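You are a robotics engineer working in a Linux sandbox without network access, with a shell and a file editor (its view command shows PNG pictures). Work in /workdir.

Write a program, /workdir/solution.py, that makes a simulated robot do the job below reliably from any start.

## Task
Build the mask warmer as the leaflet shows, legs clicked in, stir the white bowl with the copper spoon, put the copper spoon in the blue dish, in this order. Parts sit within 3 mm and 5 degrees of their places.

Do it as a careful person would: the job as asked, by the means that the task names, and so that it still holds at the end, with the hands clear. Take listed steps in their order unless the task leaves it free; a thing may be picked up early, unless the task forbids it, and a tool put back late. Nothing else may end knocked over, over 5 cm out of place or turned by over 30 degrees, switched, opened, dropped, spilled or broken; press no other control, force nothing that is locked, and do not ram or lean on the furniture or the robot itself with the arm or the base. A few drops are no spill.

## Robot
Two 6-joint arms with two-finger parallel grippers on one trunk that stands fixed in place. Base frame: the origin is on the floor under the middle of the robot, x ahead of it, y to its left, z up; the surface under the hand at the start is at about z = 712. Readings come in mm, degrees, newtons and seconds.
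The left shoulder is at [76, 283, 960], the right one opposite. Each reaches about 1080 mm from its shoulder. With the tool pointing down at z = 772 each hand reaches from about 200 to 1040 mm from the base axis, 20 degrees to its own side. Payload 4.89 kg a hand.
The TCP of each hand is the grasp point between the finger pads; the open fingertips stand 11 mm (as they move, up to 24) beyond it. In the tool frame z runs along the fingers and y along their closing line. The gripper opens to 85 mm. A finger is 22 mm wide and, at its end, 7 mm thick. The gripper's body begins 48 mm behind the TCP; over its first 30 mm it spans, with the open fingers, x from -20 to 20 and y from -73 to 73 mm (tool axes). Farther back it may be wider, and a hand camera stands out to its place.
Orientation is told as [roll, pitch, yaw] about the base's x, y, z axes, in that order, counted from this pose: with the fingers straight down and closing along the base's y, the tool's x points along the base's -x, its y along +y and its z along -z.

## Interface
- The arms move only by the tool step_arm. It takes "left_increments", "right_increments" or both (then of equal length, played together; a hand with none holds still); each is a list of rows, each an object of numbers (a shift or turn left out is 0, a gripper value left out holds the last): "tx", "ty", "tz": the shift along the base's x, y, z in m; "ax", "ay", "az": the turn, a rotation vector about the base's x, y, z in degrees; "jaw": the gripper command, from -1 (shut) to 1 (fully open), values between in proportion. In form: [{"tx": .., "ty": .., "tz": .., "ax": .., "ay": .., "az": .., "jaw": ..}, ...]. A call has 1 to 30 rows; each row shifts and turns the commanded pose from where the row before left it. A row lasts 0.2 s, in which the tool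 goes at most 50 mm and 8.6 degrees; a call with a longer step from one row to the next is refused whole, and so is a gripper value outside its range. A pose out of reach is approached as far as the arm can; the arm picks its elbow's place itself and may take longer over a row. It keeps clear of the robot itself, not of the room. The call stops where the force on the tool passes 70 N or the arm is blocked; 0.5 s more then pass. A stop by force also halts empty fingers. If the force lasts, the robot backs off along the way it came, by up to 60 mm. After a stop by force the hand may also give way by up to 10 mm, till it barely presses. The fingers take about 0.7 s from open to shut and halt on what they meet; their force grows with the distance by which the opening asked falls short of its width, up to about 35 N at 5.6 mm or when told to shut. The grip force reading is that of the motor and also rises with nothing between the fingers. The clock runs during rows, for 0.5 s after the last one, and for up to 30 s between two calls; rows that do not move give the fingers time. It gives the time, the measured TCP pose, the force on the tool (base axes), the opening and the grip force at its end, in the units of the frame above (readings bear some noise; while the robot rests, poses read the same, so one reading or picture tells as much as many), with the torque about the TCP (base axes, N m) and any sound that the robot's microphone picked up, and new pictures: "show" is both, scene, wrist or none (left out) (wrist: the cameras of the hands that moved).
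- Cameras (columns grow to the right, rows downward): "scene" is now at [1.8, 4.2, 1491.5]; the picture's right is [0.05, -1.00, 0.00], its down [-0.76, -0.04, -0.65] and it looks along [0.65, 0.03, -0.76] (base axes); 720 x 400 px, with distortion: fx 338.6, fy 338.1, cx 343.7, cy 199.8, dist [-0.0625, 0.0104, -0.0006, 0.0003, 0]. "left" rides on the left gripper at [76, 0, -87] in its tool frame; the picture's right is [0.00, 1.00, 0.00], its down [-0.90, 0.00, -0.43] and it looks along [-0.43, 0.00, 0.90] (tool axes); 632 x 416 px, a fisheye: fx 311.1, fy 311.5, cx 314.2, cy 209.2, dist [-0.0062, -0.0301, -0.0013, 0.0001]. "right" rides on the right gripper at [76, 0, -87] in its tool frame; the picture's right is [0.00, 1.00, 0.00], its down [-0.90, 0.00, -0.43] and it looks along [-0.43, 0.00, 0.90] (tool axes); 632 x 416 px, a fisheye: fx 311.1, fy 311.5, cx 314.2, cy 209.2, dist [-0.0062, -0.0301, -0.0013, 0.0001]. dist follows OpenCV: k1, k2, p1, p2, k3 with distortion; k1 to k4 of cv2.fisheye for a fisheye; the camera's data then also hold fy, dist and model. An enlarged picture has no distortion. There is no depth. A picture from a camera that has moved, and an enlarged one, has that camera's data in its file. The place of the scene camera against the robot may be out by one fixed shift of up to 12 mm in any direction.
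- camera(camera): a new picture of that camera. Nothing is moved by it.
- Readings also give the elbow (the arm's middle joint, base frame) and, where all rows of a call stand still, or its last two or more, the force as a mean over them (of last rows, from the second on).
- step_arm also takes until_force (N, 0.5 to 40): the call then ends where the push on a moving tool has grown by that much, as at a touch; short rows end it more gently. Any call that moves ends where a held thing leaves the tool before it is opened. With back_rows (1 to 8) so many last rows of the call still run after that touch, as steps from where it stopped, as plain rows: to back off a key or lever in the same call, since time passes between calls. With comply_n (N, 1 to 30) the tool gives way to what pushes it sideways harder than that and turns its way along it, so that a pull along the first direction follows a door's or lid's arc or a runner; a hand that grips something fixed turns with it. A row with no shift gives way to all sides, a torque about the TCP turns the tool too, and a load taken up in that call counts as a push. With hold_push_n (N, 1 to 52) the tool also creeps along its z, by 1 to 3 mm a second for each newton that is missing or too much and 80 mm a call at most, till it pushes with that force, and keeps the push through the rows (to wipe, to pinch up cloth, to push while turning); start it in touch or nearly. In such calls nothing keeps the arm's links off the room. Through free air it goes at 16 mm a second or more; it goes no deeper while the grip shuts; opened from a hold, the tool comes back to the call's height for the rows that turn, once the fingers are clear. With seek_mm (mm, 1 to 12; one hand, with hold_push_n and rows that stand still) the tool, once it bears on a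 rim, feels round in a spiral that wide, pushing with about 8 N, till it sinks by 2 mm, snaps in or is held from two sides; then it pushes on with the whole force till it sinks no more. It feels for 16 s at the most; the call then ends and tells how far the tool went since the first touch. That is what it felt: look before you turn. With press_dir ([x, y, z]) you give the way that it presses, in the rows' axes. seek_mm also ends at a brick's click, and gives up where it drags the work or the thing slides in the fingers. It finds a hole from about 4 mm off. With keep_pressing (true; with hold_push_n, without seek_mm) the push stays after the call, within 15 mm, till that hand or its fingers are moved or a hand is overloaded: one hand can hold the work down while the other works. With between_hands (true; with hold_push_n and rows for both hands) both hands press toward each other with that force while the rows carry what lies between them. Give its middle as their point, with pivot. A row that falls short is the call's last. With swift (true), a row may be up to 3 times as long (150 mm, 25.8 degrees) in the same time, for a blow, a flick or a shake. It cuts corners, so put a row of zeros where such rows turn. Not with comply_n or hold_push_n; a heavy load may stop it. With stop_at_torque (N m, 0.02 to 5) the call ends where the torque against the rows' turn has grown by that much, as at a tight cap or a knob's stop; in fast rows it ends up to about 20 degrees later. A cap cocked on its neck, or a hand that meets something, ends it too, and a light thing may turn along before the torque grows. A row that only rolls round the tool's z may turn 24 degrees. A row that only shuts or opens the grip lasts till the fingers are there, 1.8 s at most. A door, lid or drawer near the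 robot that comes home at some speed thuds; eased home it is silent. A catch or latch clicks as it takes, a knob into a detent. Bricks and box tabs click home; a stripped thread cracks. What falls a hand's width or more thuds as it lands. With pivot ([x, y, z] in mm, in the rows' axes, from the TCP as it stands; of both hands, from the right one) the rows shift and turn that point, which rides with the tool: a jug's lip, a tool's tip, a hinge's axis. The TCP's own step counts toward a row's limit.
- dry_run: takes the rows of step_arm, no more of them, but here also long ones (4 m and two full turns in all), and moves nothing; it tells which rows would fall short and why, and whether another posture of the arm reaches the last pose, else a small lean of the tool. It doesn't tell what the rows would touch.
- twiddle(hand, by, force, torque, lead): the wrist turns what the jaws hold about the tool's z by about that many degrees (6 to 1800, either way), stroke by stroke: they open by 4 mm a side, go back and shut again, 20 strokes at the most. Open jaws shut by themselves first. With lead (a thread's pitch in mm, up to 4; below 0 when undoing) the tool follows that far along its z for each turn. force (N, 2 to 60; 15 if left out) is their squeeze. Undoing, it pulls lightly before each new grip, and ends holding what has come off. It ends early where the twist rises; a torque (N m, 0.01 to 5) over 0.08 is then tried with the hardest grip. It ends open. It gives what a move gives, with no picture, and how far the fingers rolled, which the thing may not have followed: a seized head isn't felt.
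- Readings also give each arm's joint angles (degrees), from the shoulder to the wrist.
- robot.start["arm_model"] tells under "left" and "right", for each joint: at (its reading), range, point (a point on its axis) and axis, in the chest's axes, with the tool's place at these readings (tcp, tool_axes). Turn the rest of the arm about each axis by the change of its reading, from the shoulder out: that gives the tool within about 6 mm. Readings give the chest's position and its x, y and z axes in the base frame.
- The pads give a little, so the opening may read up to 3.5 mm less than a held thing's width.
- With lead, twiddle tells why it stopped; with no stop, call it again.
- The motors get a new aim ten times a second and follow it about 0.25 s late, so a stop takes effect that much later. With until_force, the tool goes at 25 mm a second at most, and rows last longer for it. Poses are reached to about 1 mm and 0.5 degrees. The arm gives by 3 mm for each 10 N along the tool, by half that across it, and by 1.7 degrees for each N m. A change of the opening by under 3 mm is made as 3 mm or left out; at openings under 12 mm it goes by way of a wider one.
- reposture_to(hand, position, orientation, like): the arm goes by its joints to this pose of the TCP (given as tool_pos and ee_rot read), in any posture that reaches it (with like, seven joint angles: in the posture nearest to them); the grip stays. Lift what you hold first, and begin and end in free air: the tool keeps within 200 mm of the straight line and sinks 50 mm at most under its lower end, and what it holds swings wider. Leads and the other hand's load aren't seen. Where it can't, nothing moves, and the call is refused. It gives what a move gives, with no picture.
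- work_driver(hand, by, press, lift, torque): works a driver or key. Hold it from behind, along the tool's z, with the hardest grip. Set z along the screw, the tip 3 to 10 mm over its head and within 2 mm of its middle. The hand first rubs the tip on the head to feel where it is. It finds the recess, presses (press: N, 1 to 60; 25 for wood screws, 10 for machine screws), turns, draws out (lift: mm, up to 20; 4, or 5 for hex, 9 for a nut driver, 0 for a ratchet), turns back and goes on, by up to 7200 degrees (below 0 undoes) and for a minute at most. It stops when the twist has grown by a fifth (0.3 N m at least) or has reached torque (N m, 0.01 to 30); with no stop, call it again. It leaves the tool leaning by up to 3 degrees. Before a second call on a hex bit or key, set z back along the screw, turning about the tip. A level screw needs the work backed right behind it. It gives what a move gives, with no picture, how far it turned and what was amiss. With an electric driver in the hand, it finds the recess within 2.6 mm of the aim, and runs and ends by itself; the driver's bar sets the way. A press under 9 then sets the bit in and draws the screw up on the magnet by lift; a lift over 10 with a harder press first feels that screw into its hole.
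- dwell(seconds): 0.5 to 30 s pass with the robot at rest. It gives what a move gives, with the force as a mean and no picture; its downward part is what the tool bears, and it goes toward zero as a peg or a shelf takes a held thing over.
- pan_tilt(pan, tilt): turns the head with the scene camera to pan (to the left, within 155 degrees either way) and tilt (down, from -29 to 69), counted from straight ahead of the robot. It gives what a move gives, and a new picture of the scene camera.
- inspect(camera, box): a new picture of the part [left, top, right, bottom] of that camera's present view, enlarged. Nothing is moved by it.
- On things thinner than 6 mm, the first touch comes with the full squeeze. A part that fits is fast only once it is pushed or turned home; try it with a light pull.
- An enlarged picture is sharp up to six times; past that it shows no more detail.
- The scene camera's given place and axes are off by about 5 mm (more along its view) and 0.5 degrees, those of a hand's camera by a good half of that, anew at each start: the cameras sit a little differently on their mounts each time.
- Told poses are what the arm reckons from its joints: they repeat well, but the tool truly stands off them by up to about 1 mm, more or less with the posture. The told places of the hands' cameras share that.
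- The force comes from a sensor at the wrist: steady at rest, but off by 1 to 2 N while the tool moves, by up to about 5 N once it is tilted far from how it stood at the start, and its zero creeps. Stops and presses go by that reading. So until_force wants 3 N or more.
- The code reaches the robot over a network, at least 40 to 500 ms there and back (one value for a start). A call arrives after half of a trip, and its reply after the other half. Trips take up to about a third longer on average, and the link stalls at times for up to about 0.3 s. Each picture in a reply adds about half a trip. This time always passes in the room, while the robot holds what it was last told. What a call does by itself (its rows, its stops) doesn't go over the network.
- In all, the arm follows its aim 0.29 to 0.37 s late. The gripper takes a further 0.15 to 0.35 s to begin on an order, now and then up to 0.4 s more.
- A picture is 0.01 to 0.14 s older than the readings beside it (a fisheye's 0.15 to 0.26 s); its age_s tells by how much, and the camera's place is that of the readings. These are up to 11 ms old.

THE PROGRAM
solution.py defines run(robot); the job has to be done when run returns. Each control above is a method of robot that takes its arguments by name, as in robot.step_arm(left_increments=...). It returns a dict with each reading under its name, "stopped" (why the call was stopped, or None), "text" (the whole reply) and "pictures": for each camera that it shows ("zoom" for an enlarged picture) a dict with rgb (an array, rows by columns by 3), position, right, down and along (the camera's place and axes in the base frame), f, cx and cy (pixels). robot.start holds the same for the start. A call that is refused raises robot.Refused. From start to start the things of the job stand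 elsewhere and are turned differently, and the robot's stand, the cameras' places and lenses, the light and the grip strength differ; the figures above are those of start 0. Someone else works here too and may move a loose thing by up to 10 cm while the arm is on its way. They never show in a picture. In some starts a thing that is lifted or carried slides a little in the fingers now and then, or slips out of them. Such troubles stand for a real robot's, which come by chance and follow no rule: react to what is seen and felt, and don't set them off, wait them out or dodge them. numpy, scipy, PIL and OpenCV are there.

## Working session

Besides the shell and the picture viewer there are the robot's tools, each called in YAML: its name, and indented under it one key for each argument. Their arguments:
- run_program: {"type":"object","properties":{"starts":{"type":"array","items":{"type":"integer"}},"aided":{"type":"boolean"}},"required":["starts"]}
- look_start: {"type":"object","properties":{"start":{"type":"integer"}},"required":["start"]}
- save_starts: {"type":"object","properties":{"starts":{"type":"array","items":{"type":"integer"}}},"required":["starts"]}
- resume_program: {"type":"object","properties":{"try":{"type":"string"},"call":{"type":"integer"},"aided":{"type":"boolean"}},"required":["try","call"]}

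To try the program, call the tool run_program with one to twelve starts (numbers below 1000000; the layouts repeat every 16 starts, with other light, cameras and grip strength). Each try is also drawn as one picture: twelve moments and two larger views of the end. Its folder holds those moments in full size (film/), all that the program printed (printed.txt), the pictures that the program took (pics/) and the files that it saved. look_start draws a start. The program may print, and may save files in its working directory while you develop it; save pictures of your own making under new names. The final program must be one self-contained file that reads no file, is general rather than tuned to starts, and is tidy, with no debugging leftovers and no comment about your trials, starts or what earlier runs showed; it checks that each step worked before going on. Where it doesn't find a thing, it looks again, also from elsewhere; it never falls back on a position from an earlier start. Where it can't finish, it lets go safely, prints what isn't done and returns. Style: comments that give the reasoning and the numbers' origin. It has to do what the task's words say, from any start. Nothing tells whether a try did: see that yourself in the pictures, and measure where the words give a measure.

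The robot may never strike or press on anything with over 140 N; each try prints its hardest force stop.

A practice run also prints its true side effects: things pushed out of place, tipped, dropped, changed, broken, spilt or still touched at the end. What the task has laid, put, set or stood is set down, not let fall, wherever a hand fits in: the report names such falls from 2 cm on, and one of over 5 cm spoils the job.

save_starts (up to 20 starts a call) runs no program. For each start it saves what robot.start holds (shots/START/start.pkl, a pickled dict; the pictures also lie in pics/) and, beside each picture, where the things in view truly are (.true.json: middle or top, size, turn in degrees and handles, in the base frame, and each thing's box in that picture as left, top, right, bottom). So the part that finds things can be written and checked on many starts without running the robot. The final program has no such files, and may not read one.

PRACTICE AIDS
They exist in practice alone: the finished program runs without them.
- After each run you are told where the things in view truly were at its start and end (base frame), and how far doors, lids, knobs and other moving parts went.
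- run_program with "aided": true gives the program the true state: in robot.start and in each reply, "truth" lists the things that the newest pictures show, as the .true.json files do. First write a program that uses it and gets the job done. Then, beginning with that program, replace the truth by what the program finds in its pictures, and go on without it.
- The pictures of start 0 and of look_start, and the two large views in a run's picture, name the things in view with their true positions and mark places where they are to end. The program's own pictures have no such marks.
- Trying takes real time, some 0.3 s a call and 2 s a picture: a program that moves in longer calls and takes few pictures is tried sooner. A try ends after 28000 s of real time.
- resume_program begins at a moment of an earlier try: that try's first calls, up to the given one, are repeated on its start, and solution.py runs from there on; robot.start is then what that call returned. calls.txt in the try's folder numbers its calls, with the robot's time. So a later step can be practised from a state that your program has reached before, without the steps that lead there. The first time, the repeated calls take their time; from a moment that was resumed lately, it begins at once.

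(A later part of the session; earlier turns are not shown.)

```bash
cd /workdir/dev; cat final.py | sed -n 420,900p
```

```text
    f = tiles[0]["f"]
    corners = np.vstack([(np.array([(0, 0), t["rgb"].shape[1::-1]]) - (t["cx"], t["cy"])) * f / t["f"]
                         for t in tiles])
    (left, top), (width, height) = corners.min(0), np.ptp(corners, axis=0).astype(int)
    rgb = np.zeros((height, width, 3), np.uint8)
    for t in tiles:
        k = f / t["f"]
        shift = np.array([[k, 0, -left - k * t["cx"]], [0, k, -top - k * t["cy"]]])
        cv2.warpAffine(np.uint8(t["rgb"]), shift, (width, height), rgb, borderMode=cv2.BORDER_TRANSPARENT)
    return dict(tiles[0], rgb=rgb, fy=f, cx=-left, cy=-top)


def sample(image, pixels):
    return cv2.remap(image, np.clip(pixels, -9, 9999).astype(np.float32), None, cv2.INTER_LINEAR,
                     borderMode=cv2.BORDER_REPLICATE)


def edge_matches(view, shape, T, window, others=()):
    """For each visible edge point of the shape at T, the picture's edge within window mm of it.
    Gives the points (shape frame), the edges' pixels, their normals, and whether one was found."""
    rows = shape.outline(T, view.camera[:3, 3])
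    rows = rows[view.sees(apply(T, rows[:, :3]), [(T, shape.solids), *others])]
    if not len(rows):
        return np.zeros((0, 3)), np.zeros((0, 2)), np.zeros((0, 2)), np.zeros(0, bool)
    pixels = view.project(apply(T, rows[:, :3]))
    along = view.project(apply(T, rows[:, :3] + 0.1 * rows[:, 3:])) - pixels
    along /= norm(along, axis=1, keepdims=True) + 1e-12
    normal = along[:, ::-1] * (1, -1)
    span = max(2.0, window / view.pixel(T[:3, 3]))
    offsets = np.arange(-np.ceil(span) - 2, np.ceil(span) + 2.1, 0.5)
    across = pixels[:, None] + offsets[:, None] * normal[:, None]
    cuts = [sample(view.logs, across + k * along[:, None]) for k in (-1.5, 0, 1.5)]
    profile = np.mean(cuts, 0)
    slope = norm(profile[:, 2:] - profile[:, :-2], axis=2)
    before, here, after, offsets = slope[:, :-2], slope[:, 1:-1], slope[:, 2:], offsets[2:-2]
    # The table's grain and soft shadows stay under 0.02 a pixel. Shiny parts are full of edges, so one
    # has to run within 27 degrees of the right way. Of several a strong, near one is taken.
    askew = norm(cuts[2] - cuts[0], axis=2)[:, 2:-2] / 3
    peak = (here >= before) & (here > after) & (here > np.maximum(0.02, 2 * askew)) & (abs(offsets) <= span)
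    merit = peak * np.sqrt(here) * np.exp(-(offsets / span) ** 2)
    index = np.arange(len(rows)), merit.argmax(1)
    curve = np.minimum(before[index] - 2 * here[index] + after[index], -1e-9)
    offset = offsets[index[1]] + np.clip(0.25 * (before[index] - after[index]) / curve, -0.5, 0.5)
    found = merit.max(1) > 0
    # Where the picture is burnt out, a missing edge tells nothing.
    keep = found | (profile[:, profile.shape[1] // 2].max(1) < np.log(252 + 20))
    return rows[keep, :3], (pixels + offset[:, None] * normal)[keep], normal[keep], found[keep]


def misses(view, T, matches):
    """How far, in pixels, the shape at T lies from the edges that were matched."""
    points, edges, normal, found = matches
    return ((view.project(apply(T, points[found])) - edges[found]) * normal[found]).sum(1)


# Fewer edge points than this, some 6 cm of outline, could agree by chance.
FEW = 25


def agreement(views, shape, T, others=()):
    """The share of the shape's visible edge points that lie on an edge, and their number. The shapes
    are true to half a millimetre; between two places of the camera comes the arm's own error of one."""
    close, count, slack = 0, 0, 0.5 if len(views) == 1 else 1.0
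    for view in views:
        matches = edge_matches(view, shape, T, 2 * slack, others)
        close += np.sum(abs(misses(view, T, matches)) < max(1.2, slack / view.pixel(T[:3, 3])))
        count += len(matches[0])
    return close / max(FEW, count), count


def fit(views, shape, T, freedom, others=(), windows=(4, 2, 1, 1)):
    """Draws the shape from T onto the edges in one or more views. freedom holds the ways in which
    it may move, one a row, each as long as such a move is likely to be."""
    freedom = np.array(freedom, float)
    x, unit = np.zeros(len(freedom)), np.eye(len(freedom))
    for window in windows:
        matched = [(view, edge_matches(view, shape, nudged(T, x @ freedom), window, others),
                    max(0.6, window / 4 / view.pixel(T[:3, 3]))) for view in views]
        for _ in range(3):
            miss, *moved = [np.concatenate([misses(view, P, matches) / scale for view, matches, scale in matched])
                            for P in (nudged(T, (x + d) @ freedom) for d in (0, *0.01 * unit))]
            slopes = (moved - miss) / 0.01
            # Stray edges count less. Neighbours err alike, so all together count as 20 readings.
            weights = 20 / max(20, len(miss)) / (1 + miss ** 2)
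            x -= np.linalg.solve(slopes * weights @ slopes.T + unit, slopes * weights @ miss + x)
    return nudged(T, x @ freedom)


def wide_fit(views, shape, T, freedom, others=(), stride=0.3, enough=0.8, leaps=()):
    """fit draws the shape over no more than some 3 mm, so it is begun anew at strides to either side
    along each freedom, and after each of the leaps, till enough of the edges agree or that makes no
    clear difference any more."""
    nudges = [k * stride * np.array(way) for way in freedom for k in range(-3, 4)] + list(leaps)
    T = fit(views, shape, T, freedom, others)
    share = agreement(views, shape, T, others)[0]
    while share < enough:
        tries = [fit(views, shape, nudged(T, nudge), freedom, others) for nudge in nudges]
        shares = [agreement(views, shape, other, others)[0] for other in tries]
        if max(shares) < share + 0.04:
            break
        T, share = tries[np.argmax(shares)], max(shares)
    return T


# Freedoms: a thing that stands slides and turns. A camera that is off along its view also shows
# it too high or too low, and one that has fallen may be tilted as well.
SLIDES = np.diag([6, 6, 0, 0, 0, 5])[[0, 1, 5]]
FLOATS = np.vstack([SLIDES, (0, 0, 7, 0, 0, 0)])


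def tumbles(shape, T):
    """The freedom of a thing that may lie any way near T."""
    return [*np.diag([5] * 6)[:3], *(about(T, shape.middle(T), 6 * axis) for axis in np.eye(3))]


def leans(T):
    """The freedom of a leg in a hole of the block, where it can lean by some 12 degrees."""
    return [*SLIDES[:2] / 10, *(about(T, apply(T, 5 * UP), 14 * axis) for axis in np.eye(3)[:2])]


def colour_share(view, shape, T, others=()):
    """How much more of the shape's own face has its colour than of the ground beside it."""
    if shape.colour is None:
        return 1.0
    if shape is CANDLE:
        # It is as tall as it is wide, so the same patch lies on its lit side if it has toppled.
        T = pose(shape.middle(T) - shape.height / 2 * UP)
    shares = []
    for points in (apply(T, shape.patch), apply(T, shape.halo)):
        points = points[view.sees(points, others)]
        shares.append(view.tinted(shape.colour, points[None]).mean() if len(points) else 0.0)
    return shares[0] - shares[1]


def foot_first(views, T):
    """A lying leg's pose the right way round: its foot is brass, and the pin on its top is steel."""
    foot, pin = (np.mean([sample(view.tints, view.project(apply(T, [[(0, 0, z) for z in heights]])))[..., 2]
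                          for view in views]) for heights in (range(2, 6), range(82, 86)))
    return T if foot > pin else T @ pose((0, 0, 88), turn((180, 0, 0)))


def wick_last(views, T):
    """A lying candle's pose the right way round. Its wick, 1.5 mm wide and 5 mm long, stands out from what
    lies to both sides of it by 0.7 or more in logarithms, and the even place beyond its foot by under 0.1:
    so 0.13 parts them. An end that is turned away from the camera tells nothing."""
    def evidence(P):
        points = apply(P, [[(0, y, z) for y in np.arange(-4, 4.1, 0.5)] for z in (41, 42, 43)])
        cuts = [sample(view.logs, view.project(points)).mean(0) for view in views
                if view.sees(points[1], [(P, CANDLE.solids)]).all()]
        return sum(norm(2 * cut[3:-3] - cut[:-6] - cut[6:], axis=1).max() - 0.13 for cut in cuts)

    return max(T, T @ pose((0, 0, 40), turn((180, 0, 0))), key=evidence)


def steadied(before, seen, view):
    """The pose of a leg in the fingers. One picture tells the direction of its foot well, but its distance
    only to 4 mm. So unless it has slid or swung by more, it is put on that line of sight at the height and
    lean it had before. Measured against the holes, the outline shows the foot 0.7 mm too far from the camera."""
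    old, new = (apply(T, 11 * UP) for T in (before, seen))
    if abs(new - old)[2] > 4 or norm(turn_vector(seen @ inv(before))) > 4:
        return seen
    sight = new - view.camera[:3, 3]
    return pose((new - old - sight * ((new - old)[2] / sight[2] + 0.7 / norm(sight[:2]))) * (1, 1, 0)) @ before


def search(view, shape, centre, reach, cell, count=4):
    """The likeliest poses of a shape that stands at the height of centre, within reach of it.
    The picture is redrawn as a plan at each height where the shape has edges, and the edges of
    the plan are matched against the shape's, at every place and turn."""
    rim = int(norm(shape.halo[:, :2], axis=1).max(initial=shape.radius) / cell) + 2
    ticks = np.arange(-int(reach / cell) - rim, int(reach / cell) + rim + 1) * cell
    grid = np.stack([*np.meshgrid(ticks, ticks), np.zeros((len(ticks),) * 2)], -1) + centre
    rows = shape.edges[(shape.edges[:, 2] > 1.5)]
    levels = np.round(rows[:, 2] / 4)
    smooth = cv2.GaussianBlur(view.logs, (0, 0), max(0.3, 0.35 * cell / view.pixel(centre)))
    plans = {}
    for level in np.unique(levels):
        pixels = view.project(grid + rows[levels == level, 2].mean() * UP)
        dy, dx = np.gradient(sample(smooth, pixels), axis=(0, 1))
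        # Directions as doubled angles, so that light-to-dark and dark-to-light count alike;
        # the strength levels off, so that a faint whole outline beats a bright piece of one.
        weight = view.inside(pixels) / ((dx * dx + dy * dy).sum(2) + 0.04 ** 2)
        plans[level] = [cv2.GaussianBlur(np.float32(weight * part.sum(2)), (0, 0), 0.8)
                        for part in (dx * dx - dy * dy, 2 * dx * dy)]
    if shape.colour:
        tinted = np.float32(view.tinted(shape.colour, grid + shape.patch[:, 2].mean() * UP))

    def match(plan, points, values):
        """For each place, the sum of the plan's cells under these points, times their values."""
        stamp = np.zeros((2 * rim + 1,) * 2, np.float32)
        cells = np.round(points[:, :2] / cell).astype(int) + rim
        np.add.at(stamp, (cells[:, 1], cells[:, 0]), values)
        return cv2.matchTemplate(plan, stamp, cv2.TM_CCORR)

    yaws = np.arange(0, shape.period or 1, np.degrees(2 * cell / shape.radius) if shape.period else 1)
    best, best_yaw = -np.inf, 0.0
    for yaw in yaws:
        R = turn(yaw * UP)
        doubled = 2 * (np.arctan2(rows[:, 4], rows[:, 3]) + np.radians(yaw + 90))
        score = sum(match(plan, rows[levels == level, :3] @ R.T, wave(doubled[levels == level]) / len(rows))
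                    for level, pair in plans.items() for plan, wave in zip(pair, (np.cos, np.sin)))
        if shape.colour:
            inner, outer = (match(tinted, p @ R.T, 1 / max(1, len(p))) for p in (shape.patch, shape.halo))
            score = score * (0.3 + 0.7 * np.maximum(inner - outer, 0))
        best, best_yaw = np.maximum(score, best), np.where(score > best, yaw, best_yaw)
    places = grid[rim:-rim, rim:-rim]
    found = []
    for _ in range(count):
        index = np.unravel_index(best.argmax(), best.shape)
        found.append((float(best[index]), flat(*places[index], best_yaw[index])))
        best[norm(places - places[index], axis=2) < 0.4 * shape.radius] = -np.inf
    return found


# ------------------------------------------------------------------ the arm

# The tool's axes at an orientation of [0, 0, 0].
DOWN = np.diag([-1.0, 1.0, -1.0])
# From arm_model: where the left arm's first two axes cross.
SHOULDER = np.array([60.0, 420.0, 960.0])


class Trouble(Exception):
    """A step did not go as it should."""


def tool(yaw, lean=(0, 0)):
    """The tool's axes: leant about its own level x and y, and then turned about the vertical."""
    return turn(yaw * UP) @ turn((*lean, 0)) @ DOWN


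def posture(T):
    """For the left tool at T: the arm's direction, the span from its shoulder to its wrist, and
    the last joint's angle. The lengths are those of arm_model."""
    wrist = T[:3, 3] - 242 * T[:3, 2] - SHOULDER
    azimuth = np.arctan2(wrist[1], wrist[0]) + np.arcsin(min(1, 134 / norm(wrist[:2])))
    side = np.array([-np.sin(azimuth), np.cos(azimuth), 0])
    link = np.cross(T[:3, 2], side)
    link /= norm(link)
    roll = heading((-link @ T[:3, 0], -link @ T[:3, 1]))
    return np.degrees(azimuth), norm(wrist + 134 * side - 100 * link), roll


def within_reach(T, margin=22):
    """The arm is straight at 817 mm and its last joint ends at 175 degrees; both get a margin."""
    _, span, roll = posture(T)
    return span < 817 - margin and abs(roll) < 169


def drawn_in(T):
    """T, shifted toward the shoulder if the arm would have to be all but straight for it."""
    azimuth, span, _ = posture(T)
    return pose(turn(azimuth * UP) @ (min(0, 1.1 * (807 - span)), 0, 0)) @ T


def route(start, goal, step):
    """Poses from start to goal that begin and end gently, no more than step mm and 7 degrees apart.
    Yaw and lean change apart from each other, so a level load stays level, and the yaw goes the
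    way round that the last joint can follow."""
    ends = []
    for T in (start, goal):
        _, _, z, w = Rotation.from_matrix(T[:3, :3] @ DOWN).as_quat()
        azimuth, _, roll = posture(T)
        yaw = azimuth + roll + wrap(2 * heading((w, z)) - azimuth - roll)
        ends.append(np.array([*T[:3, 3], yaw, *turn_vector(turn(-yaw * UP) @ T[:3, :3] @ DOWN)[:2]]))
    change = ends[1] - ends[0]
    # Half way, the eased motion is 1.5 times as fast as its mean.
    count = int(1.5 * max(norm(change[:3]) / step, norm(change[3:]) / 7)) + 1
    shares = np.arange(1, count + 1) / count
    return [pose(p[:3], tool(p[3], p[4:])) for p in ends[0] + np.outer(shares ** 2 * (3 - 2 * shares), change)]


class Arm:
    """One arm, with its latest readings."""

    def __init__(self, robot, side):
        self.robot, self.side, self.reply = robot, side, robot.start

    @property
    def pose(self):
        R = Rotation.from_euler("xyz", self.reply[f"{self.side}_ee_rot"], degrees=True).as_matrix()
        return pose(self.reply[f"{self.side}_tool_pos"], R @ DOWN)

    @property
    def gap(self):
        return self.reply[f"{self.side}_grip_width"]

    def play(self, rows, **options):
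        """Plays the rows and tells why they were stopped, if they were."""
        for first in range(0, len(rows), 30):
            self.reply = self.robot.step_arm(**{f"{self.side}_increments": rows[first:first + 30]}, **options)
            if self.reply["stopped"]:
                break
        return self.reply["stopped"]

    def rows(self, poses):
        """Rows are counted from the measured pose, which also makes up for sag and backlash."""
        steps = [(*(b[:3, 3] - a[:3, 3]) / 1000, *turn_vector(b[:3, :3] @ a[:3, :3].T))
                 for a, b in itertools.pairwise([self.pose, *poses])]
        return [dict(zip(("tx", "ty", "tz", "ax", "ay", "az"), map(float, step))) for step in steps]

    def follow(self, poses):
        """Goes through free air, to within three times the arm's usual error. The still rows let it
        come to rest for a picture."""
        for _ in range(2):
            stopped = self.play(self.rows(poses) + [{}, {}])
            if stopped:
                raise Trouble(stopped)
            if norm(self.pose[:3, 3] - poses[-1][:3, 3]) < 3:
                return
            poses = route(self.pose, poses[-1], 15)
        raise Trouble("the arm fell short of its aim")

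    def move(self, goal, step=40):
        self.follow(route(self.pose, goal, step))

    def creep(self, goal, step, force):
        """Goes straight to goal at step mm a row, and tells whether a touch ended that early."""
        change = goal[:3, 3] - self.pose[:3, 3]
        count = int(norm(change) / step) + 1
        poses = [pose(self.pose[:3, 3] + change * (k + 1) / count, self.pose[:3, :3]) for k in range(count)]
        stopped = self.play(self.rows(poses) + [{}], until_force=force)
        if stopped and "left the tool" in stopped:
            raise Trouble(stopped)
        return bool(stopped)

    def push(self, force, **options):
        """Pushes straight down, and tells whether something was heard to snap in."""
        self.play([{}] * 6, hold_push_n=force, press_dir=[0, 0, -1], **options)
        return "heard: snap" in self.reply["text"]

    def ease_off(self):
        """Takes back a push, which leaves the aim about half a millimetre too deep for each newton."""
        for _ in range(3):
            force = self.reply[f"{self.side}_ft_force"][2]
            if force > 2.5:
                self.play([{"tz": force * 0.48 / 2000}] * 2 + [{}, {}])

    def open(self, gap):
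        """Sets the fingers gap mm apart, of 85 at the most; 0 shuts them with their whole force."""
        self.play([{"jaw": gap / 42.5 - 1}, {}])


# ------------------------------------------------------------------ what stands where

# Beside the robot and high up, where the arms hide nothing of the table from the head.
PARK = {"left": (450, 540, 1150), "right": (330, -620, 1150)}
# With the camera this far off, the fingertips stay over the leaflet, which stands 270 mm high.
OVER_ALL = 440


class Thing:
    """A thing's pose is kept relative to what carries it (another thing, the arm, or None for the
    table), so that it goes along when that moves. One that is doubtful may lie any way."""

    def __init__(self, shape, T, support=None):
        self.shape, self.doubtful = shape, False
        self.put(T, support)

    def put(self, T, support):
        self.support, self.local = support, inv(support.pose) @ T if support else T

    @property
    def pose(self):
        return self.support.pose @ self.local if self.support else self.local

    @property
    def middle(self):
        return self.shape.middle(self.pose)

    @property
    def points(self):
        return apply(self.pose, self.shape.points)

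    @property
    def top(self):
        return self.points[:, 2].max()

    @property
    def in_block(self):
        return isinstance(self.support, Thing) and self.support.shape is BLOCK

    def seen_at(self, T):
        """Takes over a pose from a picture: of the turns that look alike, the nearest to the old one."""
        turned = heading((inv(self.pose) @ T)[:, 0])
        alike = turned - wrap(turned, self.shape.period) if self.shape.period else turned
        self.put(T @ flat(0, 0, 0, -alike), self.support)


class Cell:
    """The arm, the cameras and all that is known about the things on the table."""

    def __init__(self, robot):
        self.robot, self.arm, self.idle_arm = robot, Arm(robot, "left"), Arm(robot, "right")
        # ground: points over which things have been seen to stand, and where there must be table.
        self.things, self.table, self.ground = [], TABLE, []
        self.lens = View(robot.start["pictures"]["left"])
        self.mount = inv(self.arm.pose) @ self.lens.camera
        self.mount_error, self.calibrated = np.zeros(6), False

    @property
    def load(self):
        return next((t for t in self.things if t.support is self.arm), None)

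    @property
    def standing(self):
        """The freedom of a thing that stands, in the pictures of the hand's camera."""
        return SLIDES if self.calibrated else FLOATS

    def solids(self, but=()):
        """Poses and solids of the things whose places are known."""
        return [(t.pose, t.shape.solids) for t in self.things if t not in but and (t.support or not t.doubtful)]

    # -------------------------------------------------------------- moving

    def bulk(self, gap):
        """Points that outline the hand and its load, in the tool frame."""
        load = [apply(self.load.local, self.load.shape.points)] if self.load else []
        return np.vstack([hand_points(gap), *load])

    def covered(self, points, height, but, planned=()):
        """Whether one of the points is inside a thing, or has one within that height over it.
        planned: poses and solids of things that are yet to come."""
        return any(solid.crossed(apply(inv(P), points), np.tile(height * P[2, :3] + 1e-7, (len(points), 1))).any()
                   for P, solids in [*self.solids(but), *planned] for solid in solids)

    def clear(self, T, gap, but, planned=()):
        """Whether the hand can come straight down to T. Its fingertips may touch what is under them."""
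        points = apply(raised(T, 5), hand_points(gap))
        legs = [(t.pose, AROUND_LEG) for t in self.things if t.in_block and t not in but]
        return points[:, 2].min() > self.table and not self.covered(points, 200, but, [*planned, *legs])

    def safe_height(self, T):
        """The height of the TCP at which the hand and its load, near T, pass 18 mm over each thing
        that they come within 25 mm of. The table's other odds and ends are not known; they get 35 mm."""
        points = apply(T, self.bulk(self.arm.gap)[::5])
        floor = np.full(len(points), self.table + 35)
        for thing in self.things:
            if thing is not self.load:
                spread = norm(thing.points[:, :2] - thing.middle[:2], axis=1).max()
                near = norm(points[:, :2] - thing.middle[:2], axis=1) < spread + 25
                floor[near] = np.maximum(floor[near], thing.top)
        return T[2, 3] + (floor + 18 - points[:, 2]).max()

    def travel(self, goal):
        """Goes up, across and down to goal, no higher than it takes to clear the things on the way.
        Of the 50 mm that a row allows, a load gets less, and the oil least, so that it doesn't slop."""
        step = 40 if not self.load else 22 if self.load.shape is BOWL else 32
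        start = self.arm.pose
        height = max(max(T[2, 3], self.safe_height(T)) for T in [start, *route(start, goal, 25)])
        stops = [start, *(raised(T, height - T[2, 3]) for T in (start, goal)), goal]
        self.arm.follow([drawn_in(T) for a, b in itertools.pairwise(stops) for T in route(a, b, step)])

    # -------------------------------------------------------------- seeing

    def aimed(self, picture=None, hand=None):
        """A view of the hand's camera, put right by the mount's error. Without a picture it only
        tells what would be seen."""
        hand = self.arm.pose if hand is None else hand
        view = View(picture or self.lens.picture, [(hand, hand_solids(self.arm.gap))])
        told = view.camera if picture else hand @ self.mount
        view.camera = nudged(told, (self.mount_error.reshape(2, 3) @ hand[:3, :3].T).ravel())
        return view

    def look(self, point, radius):
        """A picture of all within radius of a point: enlarged, unless that needs the whole view.
        A box of 110 pixels is the sixth of the view past which there is no more detail."""
        view = self.aimed()
        size = np.array(view.picture["rgb"].shape[1::-1])
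        half = max(55, int(radius / view.pixel(point)))
        if half > 140:
            return self.aimed(self.robot.camera(camera="left")["pictures"]["left"])
        x, y = np.clip(view.project(point), half, size - half).astype(int).tolist()
        reply = self.robot.inspect(camera="left", box=[x - half, y - half, x + half, y + half])
        return self.aimed(reply["pictures"]["zoom"])

    def overview(self):
        """As much of the table as the arm can reach, seen from the head in four enlarged quarters."""
        self.travel(pose(PARK["left"], DOWN))
        whole = View(self.robot.start["pictures"]["scene"])
        pixels = whole.project([(x, y, self.table) for x in (270, 700, 1150) for y in (-520, 0, 560)])
```

View /workdir/runs/076_start212/film.png

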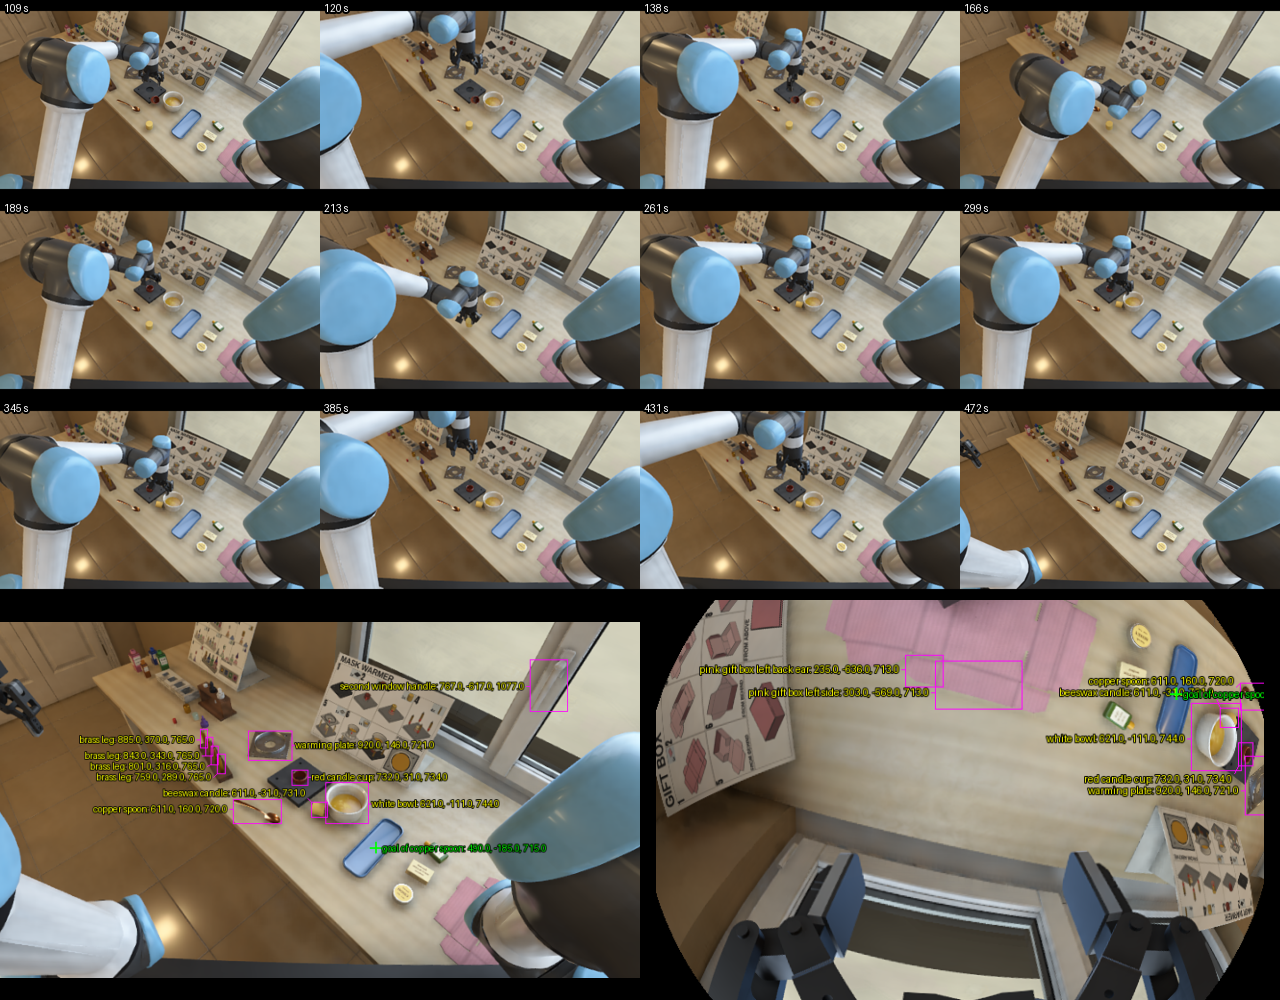

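```bash
cd /workdir/runs/076_start212; ls; cut -c1-220 log.txt | tail -90
```

```text
calls.txt
film
film.png
log.txt
ov001.jpg
ov002.jpg
ov003.jpg
ov004.jpg
ov005.jpg
ov006.jpg
ov007.jpg
ov008.jpg
ov009.jpg
ov010.jpg
ov011.jpg
ov012.jpg
ov013.jpg
ov014.jpg
ov014far.jpg
ov015.jpg
ov015far.jpg
ov016.jpg
ov016far.jpg
ov017.jpg
ov017far.jpg
ov018.jpg
ov018far.jpg
ov019.jpg
ov019far.jpg
ov020.jpg
ov020far.jpg
ov021.jpg
ov021far.jpg
ov022.jpg
ov022far.jpg
ov023.jpg
ov023far.jpg
ov024.jpg
ov024far.jpg
ov025.jpg
ov025far.jpg
ov026.jpg
ov027.jpg
ov028.jpg
ov029.jpg
ov030.jpg
ov031.jpg
ov032.jpg
ov033.jpg
ov034.jpg
ov035.jpg
ov036.jpg
ov037.jpg
ov038.jpg
ov039.jpg
ov040.jpg
ov041.jpg
ov042.jpg
ov043.jpg
ov044.jpg
ov045.jpg
ov046.jpg
ov046far.jpg
ov047.jpg
ov047far.jpg
ov048.jpg
ov048far.jpg
ov049.jpg
ov049far.jpg
ov050.jpg
ov050far.jpg
ov051.jpg
ov051far.jpg
ov052.jpg
ov052far.jpg
ov053.jpg
ov053far.jpg
ov054.jpg
ov055.jpg
ov056.jpg
ov057.jpg
ov058.jpg
ov059.jpg
ov060.jpg
ov061.jpg
ov062.jpg
ov063.jpg
ov064.jpg
ov065.jpg
ov066.jpg
ov066far.jpg
ov067.jpg
ov067far.jpg
ov068.jpg
ov068far.jpg
ov069.jpg
ov069far.jpg
ov070.jpg
ov070far.jpg
ov071.jpg
ov071far.jpg
ov072.jpg
ov072far.jpg
ov073.jpg
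ov073far.jpg
ov074.jpg
ov074far.jpg
ov075.jpg
ov075far.jpg
ov076.jpg
ov076far.jpg
ov077.jpg
ov077far.jpg
ov078.jpg
ov079.jpg
ov080.jpg
ov081.jpg
ov082.jpg
ov083.jpg
ov084.jpg
ov085.jpg
ov086.jpg
ov087.jpg
ov088.jpg
ov089.jpg
ov090.jpg
ov091.jpg
ov092.jpg
ov092far.jpg
ov093.jpg
ov093far.jpg
ov094.jpg
ov094far.jpg
ov095.jpg
ov095far.jpg
ov096.jpg
ov096far.jpg
ov097.jpg
ov097far.jpg
ov098.jpg
ov098far.jpg
ov099.jpg
ov099far.jpg
ov100.jpg
ov100far.jpg
ov101.jpg
ov101far.jpg
ov102.jpg
ov102far.jpg
ov103.jpg
ov103far.jpg
ov104.jpg
ov105.jpg
ov106.jpg
ov107.jpg
ov108.jpg
ov109.jpg
ov110.jpg
ov111.jpg
ov112.jpg
ov113.jpg
ov114.jpg
ov114far.jpg
ov115.jpg
ov115far.jpg
ov116.jpg
ov116far.jpg
ov117.jpg
ov117far.jpg
ov118.jpg
ov118far.jpg
ov119.jpg
ov119far.jpg
ov120.jpg
ov120far.jpg
ov121.jpg
ov121far.jpg
ov122.jpg
ov122far.jpg
ov123.jpg
ov123far.jpg
ov124.jpg
ov125.jpg
ov126.jpg
ov127.jpg
ov128.jpg
ov129.jpg
ov130.jpg
ov131.jpg
ov132.jpg
ov133.jpg
ov134.jpg
ov135.jpg
ov136.jpg
ov137.jpg
ov138.jpg
ov138far.jpg
ov139.jpg
ov139far.jpg
ov140.jpg
ov140far.jpg
ov141.jpg
ov141far.jpg
ov142.jpg
ov142far.jpg
ov143.jpg
ov143far.jpg
ov144.jpg
ov144far.jpg
ov145.jpg
ov145far.jpg
ov146.jpg
ov146far.jpg
ov147.jpg
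ov147far.jpg
ov148.jpg
ov148far.jpg
ov149.jpg
ov149far.jpg
ov150.jpg
ov151.jpg
ov152.jpg
ov153.jpg
ov154.jpg
ov155.jpg
ov156.jpg
ov157.jpg
ov158.jpg
ov159.jpg
ov160.jpg
ov161.jpg
ov162.jpg
ov162far.jpg
ov163.jpg
ov163far.jpg
ov164.jpg
ov164far.jpg
ov165.jpg
ov165far.jpg
ov166.jpg
ov166far.jpg
ov167.jpg
ov167far.jpg
ov168.jpg
ov168far.jpg
ov169.jpg
ov169far.jpg
ov170.jpg
ov170far.jpg
ov171.jpg
ov171far.jpg
ov172.jpg
ov172far.jpg
ov173.jpg
ov173far.jpg
pics
printed.txt
rec001.pkl
rec002.pkl
rec003.pkl
rec004.pkl
rec005.pkl
rec006.pkl
rec007.pkl
rec008.pkl
rec009.pkl
rec010.pkl
rec011.pkl
rec012.pkl
rec013.pkl
rec014.pkl
rec015.pkl
rec016.pkl
rec017.pkl
rec018.pkl
rec019.pkl
rec020.pkl
rec021.pkl
rec022.pkl
rec023.pkl
rec024.pkl
rec025.pkl
rec026.pkl
rec027.pkl
rec028.pkl
rec029.pkl
rec030.pkl
rec031.pkl
rec032.pkl
rec033.pkl
rec034.pkl
rec035.pkl
rec036.pkl
rec037.pkl
rec038.pkl
rec039.pkl
rec040.pkl
rec041.pkl
rec042.pkl
rec043.pkl
rec044.pkl
rec045.pkl
rec046.pkl
rec047.pkl
rec048.pkl
rec049.pkl
rec050.pkl
rec051.pkl
rec052.pkl
rec053.pkl
rec054.pkl
rec055.pkl
rec056.pkl
rec057.pkl
rec058.pkl
rec059.pkl
rec060.pkl
rec061.pkl
rec062.pkl
rec063.pkl
rec064.pkl
rec065.pkl
rec066.pkl
rec067.pkl
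rec068.pkl
rec069.pkl
rec070.pkl
rec071.pkl
rec072.pkl
rec073.pkl
rec074.pkl
rec075.pkl
rec076.pkl
rec077.pkl
rec078.pkl
rec079.pkl
rec080.pkl
rec081.pkl
rec082.pkl
rec083.pkl
rec084.pkl
rec085.pkl
rec086.pkl
rec087.pkl
rec088.pkl
rec089.pkl
rec090.pkl
rec091.pkl
rec092.pkl
rec093.pkl
rec094.pkl
rec095.pkl
rec096.pkl
rec097.pkl
rec098.pkl
rec099.pkl
rec100.pkl
rec101.pkl
rec102.pkl
rec103.pkl
rec104.pkl
rec105.pkl
rec106.pkl
rec107.pkl
rec108.pkl
rec109.pkl
rec110.pkl
rec111.pkl
rec112.pkl
rec113.pkl
rec114.pkl
rec115.pkl
rec116.pkl
rec117.pkl
rec118.pkl
rec119.pkl
rec120.pkl
rec121.pkl
rec122.pkl
rec123.pkl
rec124.pkl
rec125.pkl
rec126.pkl
rec127.pkl
rec128.pkl
rec129.pkl
rec130.pkl
rec131.pkl
rec132.pkl
rec133.pkl
rec134.pkl
rec135.pkl
rec136.pkl
rec137.pkl
rec138.pkl
rec139.pkl
rec140.pkl
rec141.pkl
rec142.pkl
rec143.pkl
rec144.pkl
rec145.pkl
rec146.pkl
rec147.pkl
rec148.pkl
rec149.pkl
rec150.pkl
rec151.pkl
rec152.pkl
rec153.pkl
rec154.pkl
rec155.pkl
rec156.pkl
rec157.pkl
rec158.pkl
rec159.pkl
rec160.pkl
rec161.pkl
rec162.pkl
rec163.pkl
rec164.pkl
rec165.pkl
rec166.pkl
rec167.pkl
rec168.pkl
rec169.pkl
rec170.pkl
rec171.pkl
rec172.pkl
rec173.pkl
solution.py
[359s c97] #112 borne_out candle NO (613.4,-4.6,751.5 y-107.9 t90.0) d=[2.9 3.8 0. ] r=[ 0.  0. -2.] ag=0.25/100 col=0.35
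[359s c97] #113 borne_out candle NO (596.5,-26.3,732.6 y-0.0 t0.0) d=[-0.2 -1.1  0. ] r=[ 0.  0. -0.] ag=0.04/122 col=0.16
   ranked candle 1 [(0.74, '(616.2,-13.1,731.5 y-105.8 t90.0)'), (0.74, '(616.2,-13.1,731.5 y-105.8 t90.0)'), (0.67, '(605.2,-51.7,731.5 y74.1 t90.0)')]
[370s c101] #114 borne_out candle ok (617.0,-13.0,731.5 y-107.2 t90.0) d=[ 0.3 -0.4  0. ] r=[ 0.  -0.  -1.6] ag=0.92/166 col=0.65
[370s c101] #115 borne_out candle ok (605.4,-51.1,733.3 y68.0 t88.8) d=[ 0.3 -0.8 -0.7] r=[-1.2  0.3 -0.9] ag=0.88/214 col=0.65
[370s c101] #116 borne_out candle ok (605.8,-51.3,731.5 y74.1 t90.0) d=[-0.1 -0.1  0. ] r=[-0. -0. -0.] ag=0.88/217 col=0.65
[370s c101] #117 borne_out candle ok (616.3,-12.1,734.4 y75.5 t91.6) d=[ 0.7 -0.2 -0.4] r=[ 0.7 -0.2 -0.2] ag=0.91/165 col=0.65
[370s c101] #118 borne_out candle ok (617.1,-12.5,731.5 y-106.7 t90.0) d=[0.5 0.2 0. ] r=[ 0.  0. -1.] ag=0.80/167 col=0.71
[370s c101] #119 borne_out candle ok (605.8,-51.3,731.5 y74.1 t90.0) d=[-0.2 -1.3  0. ] r=[-0.  -0.   0.2] ag=0.87/217 col=0.65
[370s c101] #120 borne_out candle ok (616.3,-12.1,734.4 y73.4 t91.6) d=[ 0.8 -0.2 -0.3] r=[ 0.5 -0.2 -0.2] ag=0.91/165 col=0.65
[370s c101] #121 borne_out candle ok (605.5,-50.4,734.4 y-105.6 t91.8) d=[ 0.5 -0.8  0.2] r=[-1.4  0.4  0.1] ag=0.85/195 col=0.65
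[370s c101] #122 borne_out candle NO (611.7,-9.6,751.5 y-105.6 t90.0) d=[ 1.1 -1.3  0. ] r=[0.  0.  0.3] ag=0.25/163 col=0.52
[370s c101] #123 borne_out candle NO (595.8,-25.8,732.6 y-0.0 t0.0) d=[-0.9 -0.5  0. ] r=[0. 0. 0.] ag=0.29/244 col=0.71
   ranked candle 2 [(0.8, '(617.0,-13.0,731.5 y-107.2 t90.0)'), (0.79, '(605.8,-51.3,731.5 y74.1 t90.0)'), (0.78, '(605.8,-51.3,731.5 y74.1 t90.0)')]
   wick []
   wick [0.04, 0.03]
[370s c101] seek ('candle', '(617.0,-13.0,731.5 y-107.2 t90.0)')
[370s c101] make_room candle
[370s c101] TROUBLE there is no room to take the candle
Trouble (set the candle in the cup): there is no room to take the candle
[370s c101] ease_off ([600.6, -25.5, 867.2], [-0.5, -0.4, -0.6])
[384s c106] #124 spot base ok (732.6,30.9,712.6 y45.1 t0.0) d=[-0.4  0.1  0. ] r=[0.  0.  0.7] ag=0.91/322 col=1.00
[384s c107] #125 confirm cup ok (732.6,30.6,719.6 y-44.0 t0.0) d=[0.2 0.  0. ] r=[0.  0.  0.9] ag=0.97/153 col=0.41
   ranked candle 1 [(0.66, '(616.9,-12.6,731.5 y-105.7 t90.0)'), (0.55, '(606.3,-49.9,731.5 y74.0 t90.0)'), (0.52, '(615.7,-11.7,735.1 y80.5 t91.3)')]
   ranked candle 1 [(0.67, '(616.8,-12.6,731.5 y-105.7 t90.0)'), (0.55, '(606.2,-49.9,731.5 y74.0 t90.0)'), (0.54, '(615.7,-11.9,734.7 y78.2 t90.9)')]
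[400s c113] #126 borne_out candle ok (615.9,-13.3,731.5 y-105.8 t90.0) d=[-0.9 -0.7  0. ] r=[ 0.   0.  -0.1] ag=0.98/81 col=0.52
[400s c113] #127 borne_out candle ok (604.9,-51.7,731.5 y74.0 t90.0) d=[-1.3 -1.8  0. ] r=[-0. -0.  0.] ag=0.87/107 col=0.48
[400s c113] #128 borne_out candle ok (616.3,-12.1,734.2 y76.0 t91.4) d=[ 0.5 -0.2 -0.4] r=[ 0.4 -0.1 -0.4] ag=0.99/82 col=0.55
[400s c113] #129 borne_out candle NO (602.0,-45.2,751.5 y75.3 t90.0) d=[2.5 2.  0. ] r=[-0.  -0.   1.7] ag=0.20/117 col=0.35
[400s c113] #130 borne_out candle ok (615.9,-13.3,731.5 y-105.8 t90.0) d=[-1.  -0.7  0. ] r=[ 0.   0.  -0.1] ag=0.98/81 col=0.52
[400s c113] #131 borne_out candle ok (604.9,-51.8,731.5 y74.0 t90.0) d=[-1.4 -1.9  0. ] r=[-0.  0.  0.] ag=0.86/107 col=0.48
[400s c113] #132 borne_out candle ok (616.3,-12.1,734.2 y77.8 t91.4) d=[ 0.6 -0.3 -0.8] r=[ 0.1 -0.1 -0.6] ag=0.99/82 col=0.55
[400s c113] #133 borne_out candle NO (601.9,-45.2,751.5 y75.7 t90.0) d=[2.3 2.  0. ] r=[0.  0.  1.9] ag=0.17/118 col=0.35
[400s c113] #134 borne_out candle ok (605.3,-50.8,733.1 y76.5 t88.5) d=[ 0.1 -1.3 -1.4] r=[ 1.7 -0.4  0.1] ag=0.99/106 col=0.52
[400s c113] #135 borne_out candle ok (605.4,-50.5,734.2 y156.4 t88.5) d=[  7.   -4.1 -21.8] r=[6.  9.6 0.4] ag=0.98/107 col=0.48
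[400s c113] #136 borne_out candle NO (614.0,-5.0,751.5 y-111.4 t90.0) d=[3.2 3.3 0. ] r=[ 0.   0.  -5.7] ag=0.23/100 col=0.39
[400s c113] #137 borne_out candle NO (590.5,-27.1,732.6 y-0.0 t0.0) d=[-0.8 -3.6  0. ] r=[ 0.  0. -0.] ag=0.08/125 col=0.06
   ranked candle 1 [(0.75, '(615.9,-13.3,731.5 y-105.8 t90.0)'), (0.75, '(615.9,-13.3,731.5 y-105.8 t90.0)'), (0.7, '(604.9,-51.7,731.5 y74.0 t90.0)')]
[414s c117] #138 borne_out candle ok (617.1,-12.5,731.5 y-107.1 t90.0) d=[0.4 0.2 0. ] r=[ 0.  -0.  -1.4] ag=0.83/168 col=0.68
[414s c117] #139 borne_out candle ok (605.6,-51.3,731.5 y74.1 t90.0) d=[-0.6 -1.4  0. ] r=[ 0.  -0.   0.1] ag=0.88/217 col=0.65
[414s c117] #140 borne_out candle ok (616.3,-12.2,734.1 y76.0 t91.5) d=[ 0.5 -0.3 -0.5] r=[ 0.5 -0.2 -0.2] ag=0.92/165 col=0.65
[414s c117] #141 borne_out candle NO (600.7,-48.4,751.5 y74.5 t90.0) d=[ 1.2 -1.2  0. ] r=[-0.  -0.   0.8] ag=0.30/213 col=0.48
[414s c117] #142 borne_out candle ok (617.1,-12.5,731.5 y-106.9 t90.0) d=[0.2 0.1 0. ] r=[ 0.  -0.  -1.2] ag=0.81/167 col=0.68
[414s c117] #143 borne_out candle ok (605.6,-51.3,731.5 y74.0 t90.0) d=[-0.7 -1.4  0. ] r=[-0.  0.  0.] ag=0.88/217 col=0.65
[414s c117] #144 borne_out candle ok (616.3,-12.2,734.1 y77.9 t91.5) d=[ 0.6 -0.5 -0.9] r=[ 0.2 -0.1 -0.4] ag=0.92/165 col=0.65
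[414s c117] #145 borne_out candle NO (600.7,-48.4,751.5 y74.5 t90.0) d=[ 1.1 -1.2  0. ] r=[ 0.  -0.   0.7] ag=0.30/213 col=0.48
[414s c117] #146 borne_out candle ok (605.5,-50.4,734.1 y-104.6 t91.8) d=[ 0.2 -0.9 -0.4] r=[-1.5  0.4  0. ] ag=0.84/195 col=0.65
[414s c117] #147 borne_out candle ok (605.5,-50.7,733.1 y46.5 t87.8) d=[  7.1  -4.3 -22.9] r=[ 3.5 -2.1  0.9] ag=0.91/215 col=0.65
[414s c117] #148 borne_out candle NO (611.5,-9.7,751.5 y-105.5 t90.0) d=[ 0.7 -1.3  0. ] r=[0.  0.  0.2] ag=0.28/163 col=0.55
[414s c117] #149 borne_out candle NO (592.5,-25.0,732.6 y-0.0 t0.0) d=[ 1.2 -1.5  0. ] r=[0. 0. 0.] ag=0.19/244 col=0.65
   ranked candle 2 [(0.79, '(605.6,-51.3,731.5 y74.0 t90.0)'), (0.79, '(605.6,-51.3,731.5 y74.1 t90.0)'), (0.72, '(617.1,-12.5,731.5 y-107.1 t90.0)')]
   wick [0.05, 0.03]
   wick []
[414s c117] seek ('candle', '(616.6,-12.9,731.5 y74.0 t90.0)')
[414s c117] make_room candle
   ranked candle 1 [(0.66, '(616.4,-12.5,731.5 y-105.7 t90.0)'), (0.6, '(605.5,-51.1,731.5 y74.3 t90.0)'), (0.54, '(615.3,-11.7,734.8 y76.4 t91.3)')]
   ranked candle 1 [(0.66, '(616.5,-12.5,731.5 y-105.7 t90.0)'), (0.6, '(605.6,-51.0,731.5 y74.1 t90.0)'), (0.6, '(605.0,-50.2,733.6 y84.1 t87.7)')]
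[440s c123] #150 borne_out candle ok (616.1,-13.2,731.5 y-105.8 t90.0) d=[-0.4 -0.6  0. ] r=[ 0.   0.  -0.1] ag=0.98/81 col=0.45
[440s c123] #151 borne_out candle ok (605.2,-51.4,731.5 y74.1 t90.0) d=[-0.4 -0.5  0. ] r=[ 0.  0. -0.] ag=0.80/107 col=0.42
[440s c123] #152 borne_out candle ok (605.5,-50.7,733.1 y88.9 t88.5) d=[ 0.5 -0.4 -0.5] r=[-0.8  0.2 -1. ] ag=0.97/106 col=0.42
[440s c123] #153 borne_out candle ok (616.5,-11.8,734.2 y74.8 t91.5) d=[ 1.  -0.1 -0.2] r=[ 0.4 -0.1 -0.4] ag=0.98/83 col=0.45
[440s c123] #154 borne_out candle ok (616.1,-13.2,731.5 y-105.8 t90.0) d=[-0.3 -0.6  0. ] r=[ 0.   0.  -0.1] ag=0.98/81 col=0.45
[440s c123] #155 borne_out candle ok (605.1,-51.7,731.5 y74.0 t90.0) d=[-0.4 -0.6  0. ] r=[-0.  -0.  -0.2] ag=0.85/107 col=0.42
[440s c123] #156 borne_out candle ok (616.5,-11.8,734.3 y74.6 t91.5) d=[ 1.1 -0.1 -0.5] r=[ 0.2 -0.1 -0.4] ag=0.98/83 col=0.45
[440s c123] #157 borne_out candle ok (605.5,-50.7,733.1 y75.5 t88.5) d=[ 0.9  0.1 -0.9] r=[ 0.8 -0.2 -0.2] ag=0.96/107 col=0.42
[440s c123] #158 borne_out candle NO (598.6,-43.9,751.5 y74.2 t90.0) d=[-0.4  3.2  0. ] r=[0.  0.  0.6] ag=0.14/122 col=0.29
[440s c123] #159 borne_out candle NO (610.0,-4.6,751.5 y-106.5 t90.0) d=[-0.3  3.6  0. ] r=[ 0.  -0.  -0.8] ag=0.19/101 col=0.35
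[440s c123] #160 borne_out candle ok (605.6,-50.3,734.2 y4.0 t88.5) d=[  6.7  -3.4 -14.7] r=[ 2.4 -2.7  0.3] ag=0.96/106 col=0.42
[440s c123] #161 borne_out candle NO (626.4,-38.3,731.5 y158.6 t90.0) d=[ 1.7 -1.8  0. ] r=[ 0.   0.  -4.7] ag=0.29/95 col=0.48
   ranked candle 1 [(0.75, '(616.1,-13.2,731.5 y-105.8 t90.0)'), (0.75, '(616.1,-13.2,731.5 y-105.8 t90.0)'), (0.69, '(605.1,-51.7,731.5 y74.0 t90.0)')]
[453s c127] #162 borne_out candle ok (617.1,-13.2,731.5 y-107.6 t90.0) d=[ 0.6 -0.6  0. ] r=[ 0.   0.  -1.9] ag=0.84/166 col=0.68
[453s c127] #163 borne_out candle ok (605.3,-51.4,731.5 y73.7 t90.0) d=[-0.3 -0.4  0. ] r=[ 0.  -0.  -0.4] ag=0.88/216 col=0.65
[453s c127] #164 borne_out candle ok (605.4,-50.8,733.8 y18.9 t88.2) d=[ 0.4 -0.6  0.2] r=[-1.3 -2.7 -0.9] ag=0.92/215 col=0.65
[453s c127] #165 borne_out candle ok (616.2,-12.1,734.9 y14.2 t91.6) d=[ 0.7 -0.3  0.4] r=[-0.2 -2.9 -0.3] ag=0.92/166 col=0.65
[453s c127] #166 borne_out candle ok (617.1,-13.1,731.5 y-107.6 t90.0) d=[ 0.7 -0.6  0. ] r=[ 0.   0.  -1.9] ag=0.84/166 col=0.68
[453s c127] #167 borne_out candle ok (605.3,-51.4,731.5 y73.8 t90.0) d=[-0.3 -0.2  0. ] r=[ 0.   0.  -0.5] ag=0.87/216 col=0.65
[453s c127] #168 borne_out candle ok (616.2,-12.1,734.9 y14.2 t91.6) d=[ 0.9 -0.4  0.1] r=[-0.5 -2.8 -0.3] ag=0.92/166 col=0.65
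[453s c127] #169 borne_out candle ok (605.4,-50.9,733.8 y95.5 t88.3) d=[ 0.8 -0.1 -0.2] r=[ 1.1  0.3 -0. ] ag=0.93/214 col=0.65
[453s c127] #170 borne_out candle NO (600.9,-48.4,751.5 y74.2 t90.0) d=[ 1.9 -1.3  0. ] r=[-0.  -0.   0.6] ag=0.32/213 col=0.48
[453s c127] #171 borne_out candle NO (611.9,-9.7,751.5 y-105.9 t90.0) d=[ 1.6 -1.4  0. ] r=[ 0.   0.  -0.2] ag=0.27/163 col=0.52
[453s c127] #172 borne_out candle ok (605.4,-50.8,733.9 y0.7 t88.2) d=[  6.5  -3.9 -15.1] r=[ 2.2 -4.7  0.5] ag=0.93/214 col=0.65
[453s c127] #173 borne_out candle NO (625.3,-36.4,731.5 y162.2 t90.0) d=[0.6 0.2 0. ] r=[ 0.   0.  -1.2] ag=0.27/212 col=0.81
   ranked candle 2 [(0.78, '(605.3,-51.4,731.5 y73.7 t90.0)'), (0.78, '(605.3,-51.4,731.5 y73.8 t90.0)'), (0.73, '(617.1,-13.2,731.5 y-107.6 t90.0)')]
   wick [0.04, 0.07]
   wick []
[453s c127] seek ('candle', '(616.5,-13.0,731.5 y73.7 t90.0)')
[453s c127] make_room candle
[453s c127] TROUBLE there is no room to take the candle
Trouble (set the candle in the cup): there is no room to take the candle
end
```

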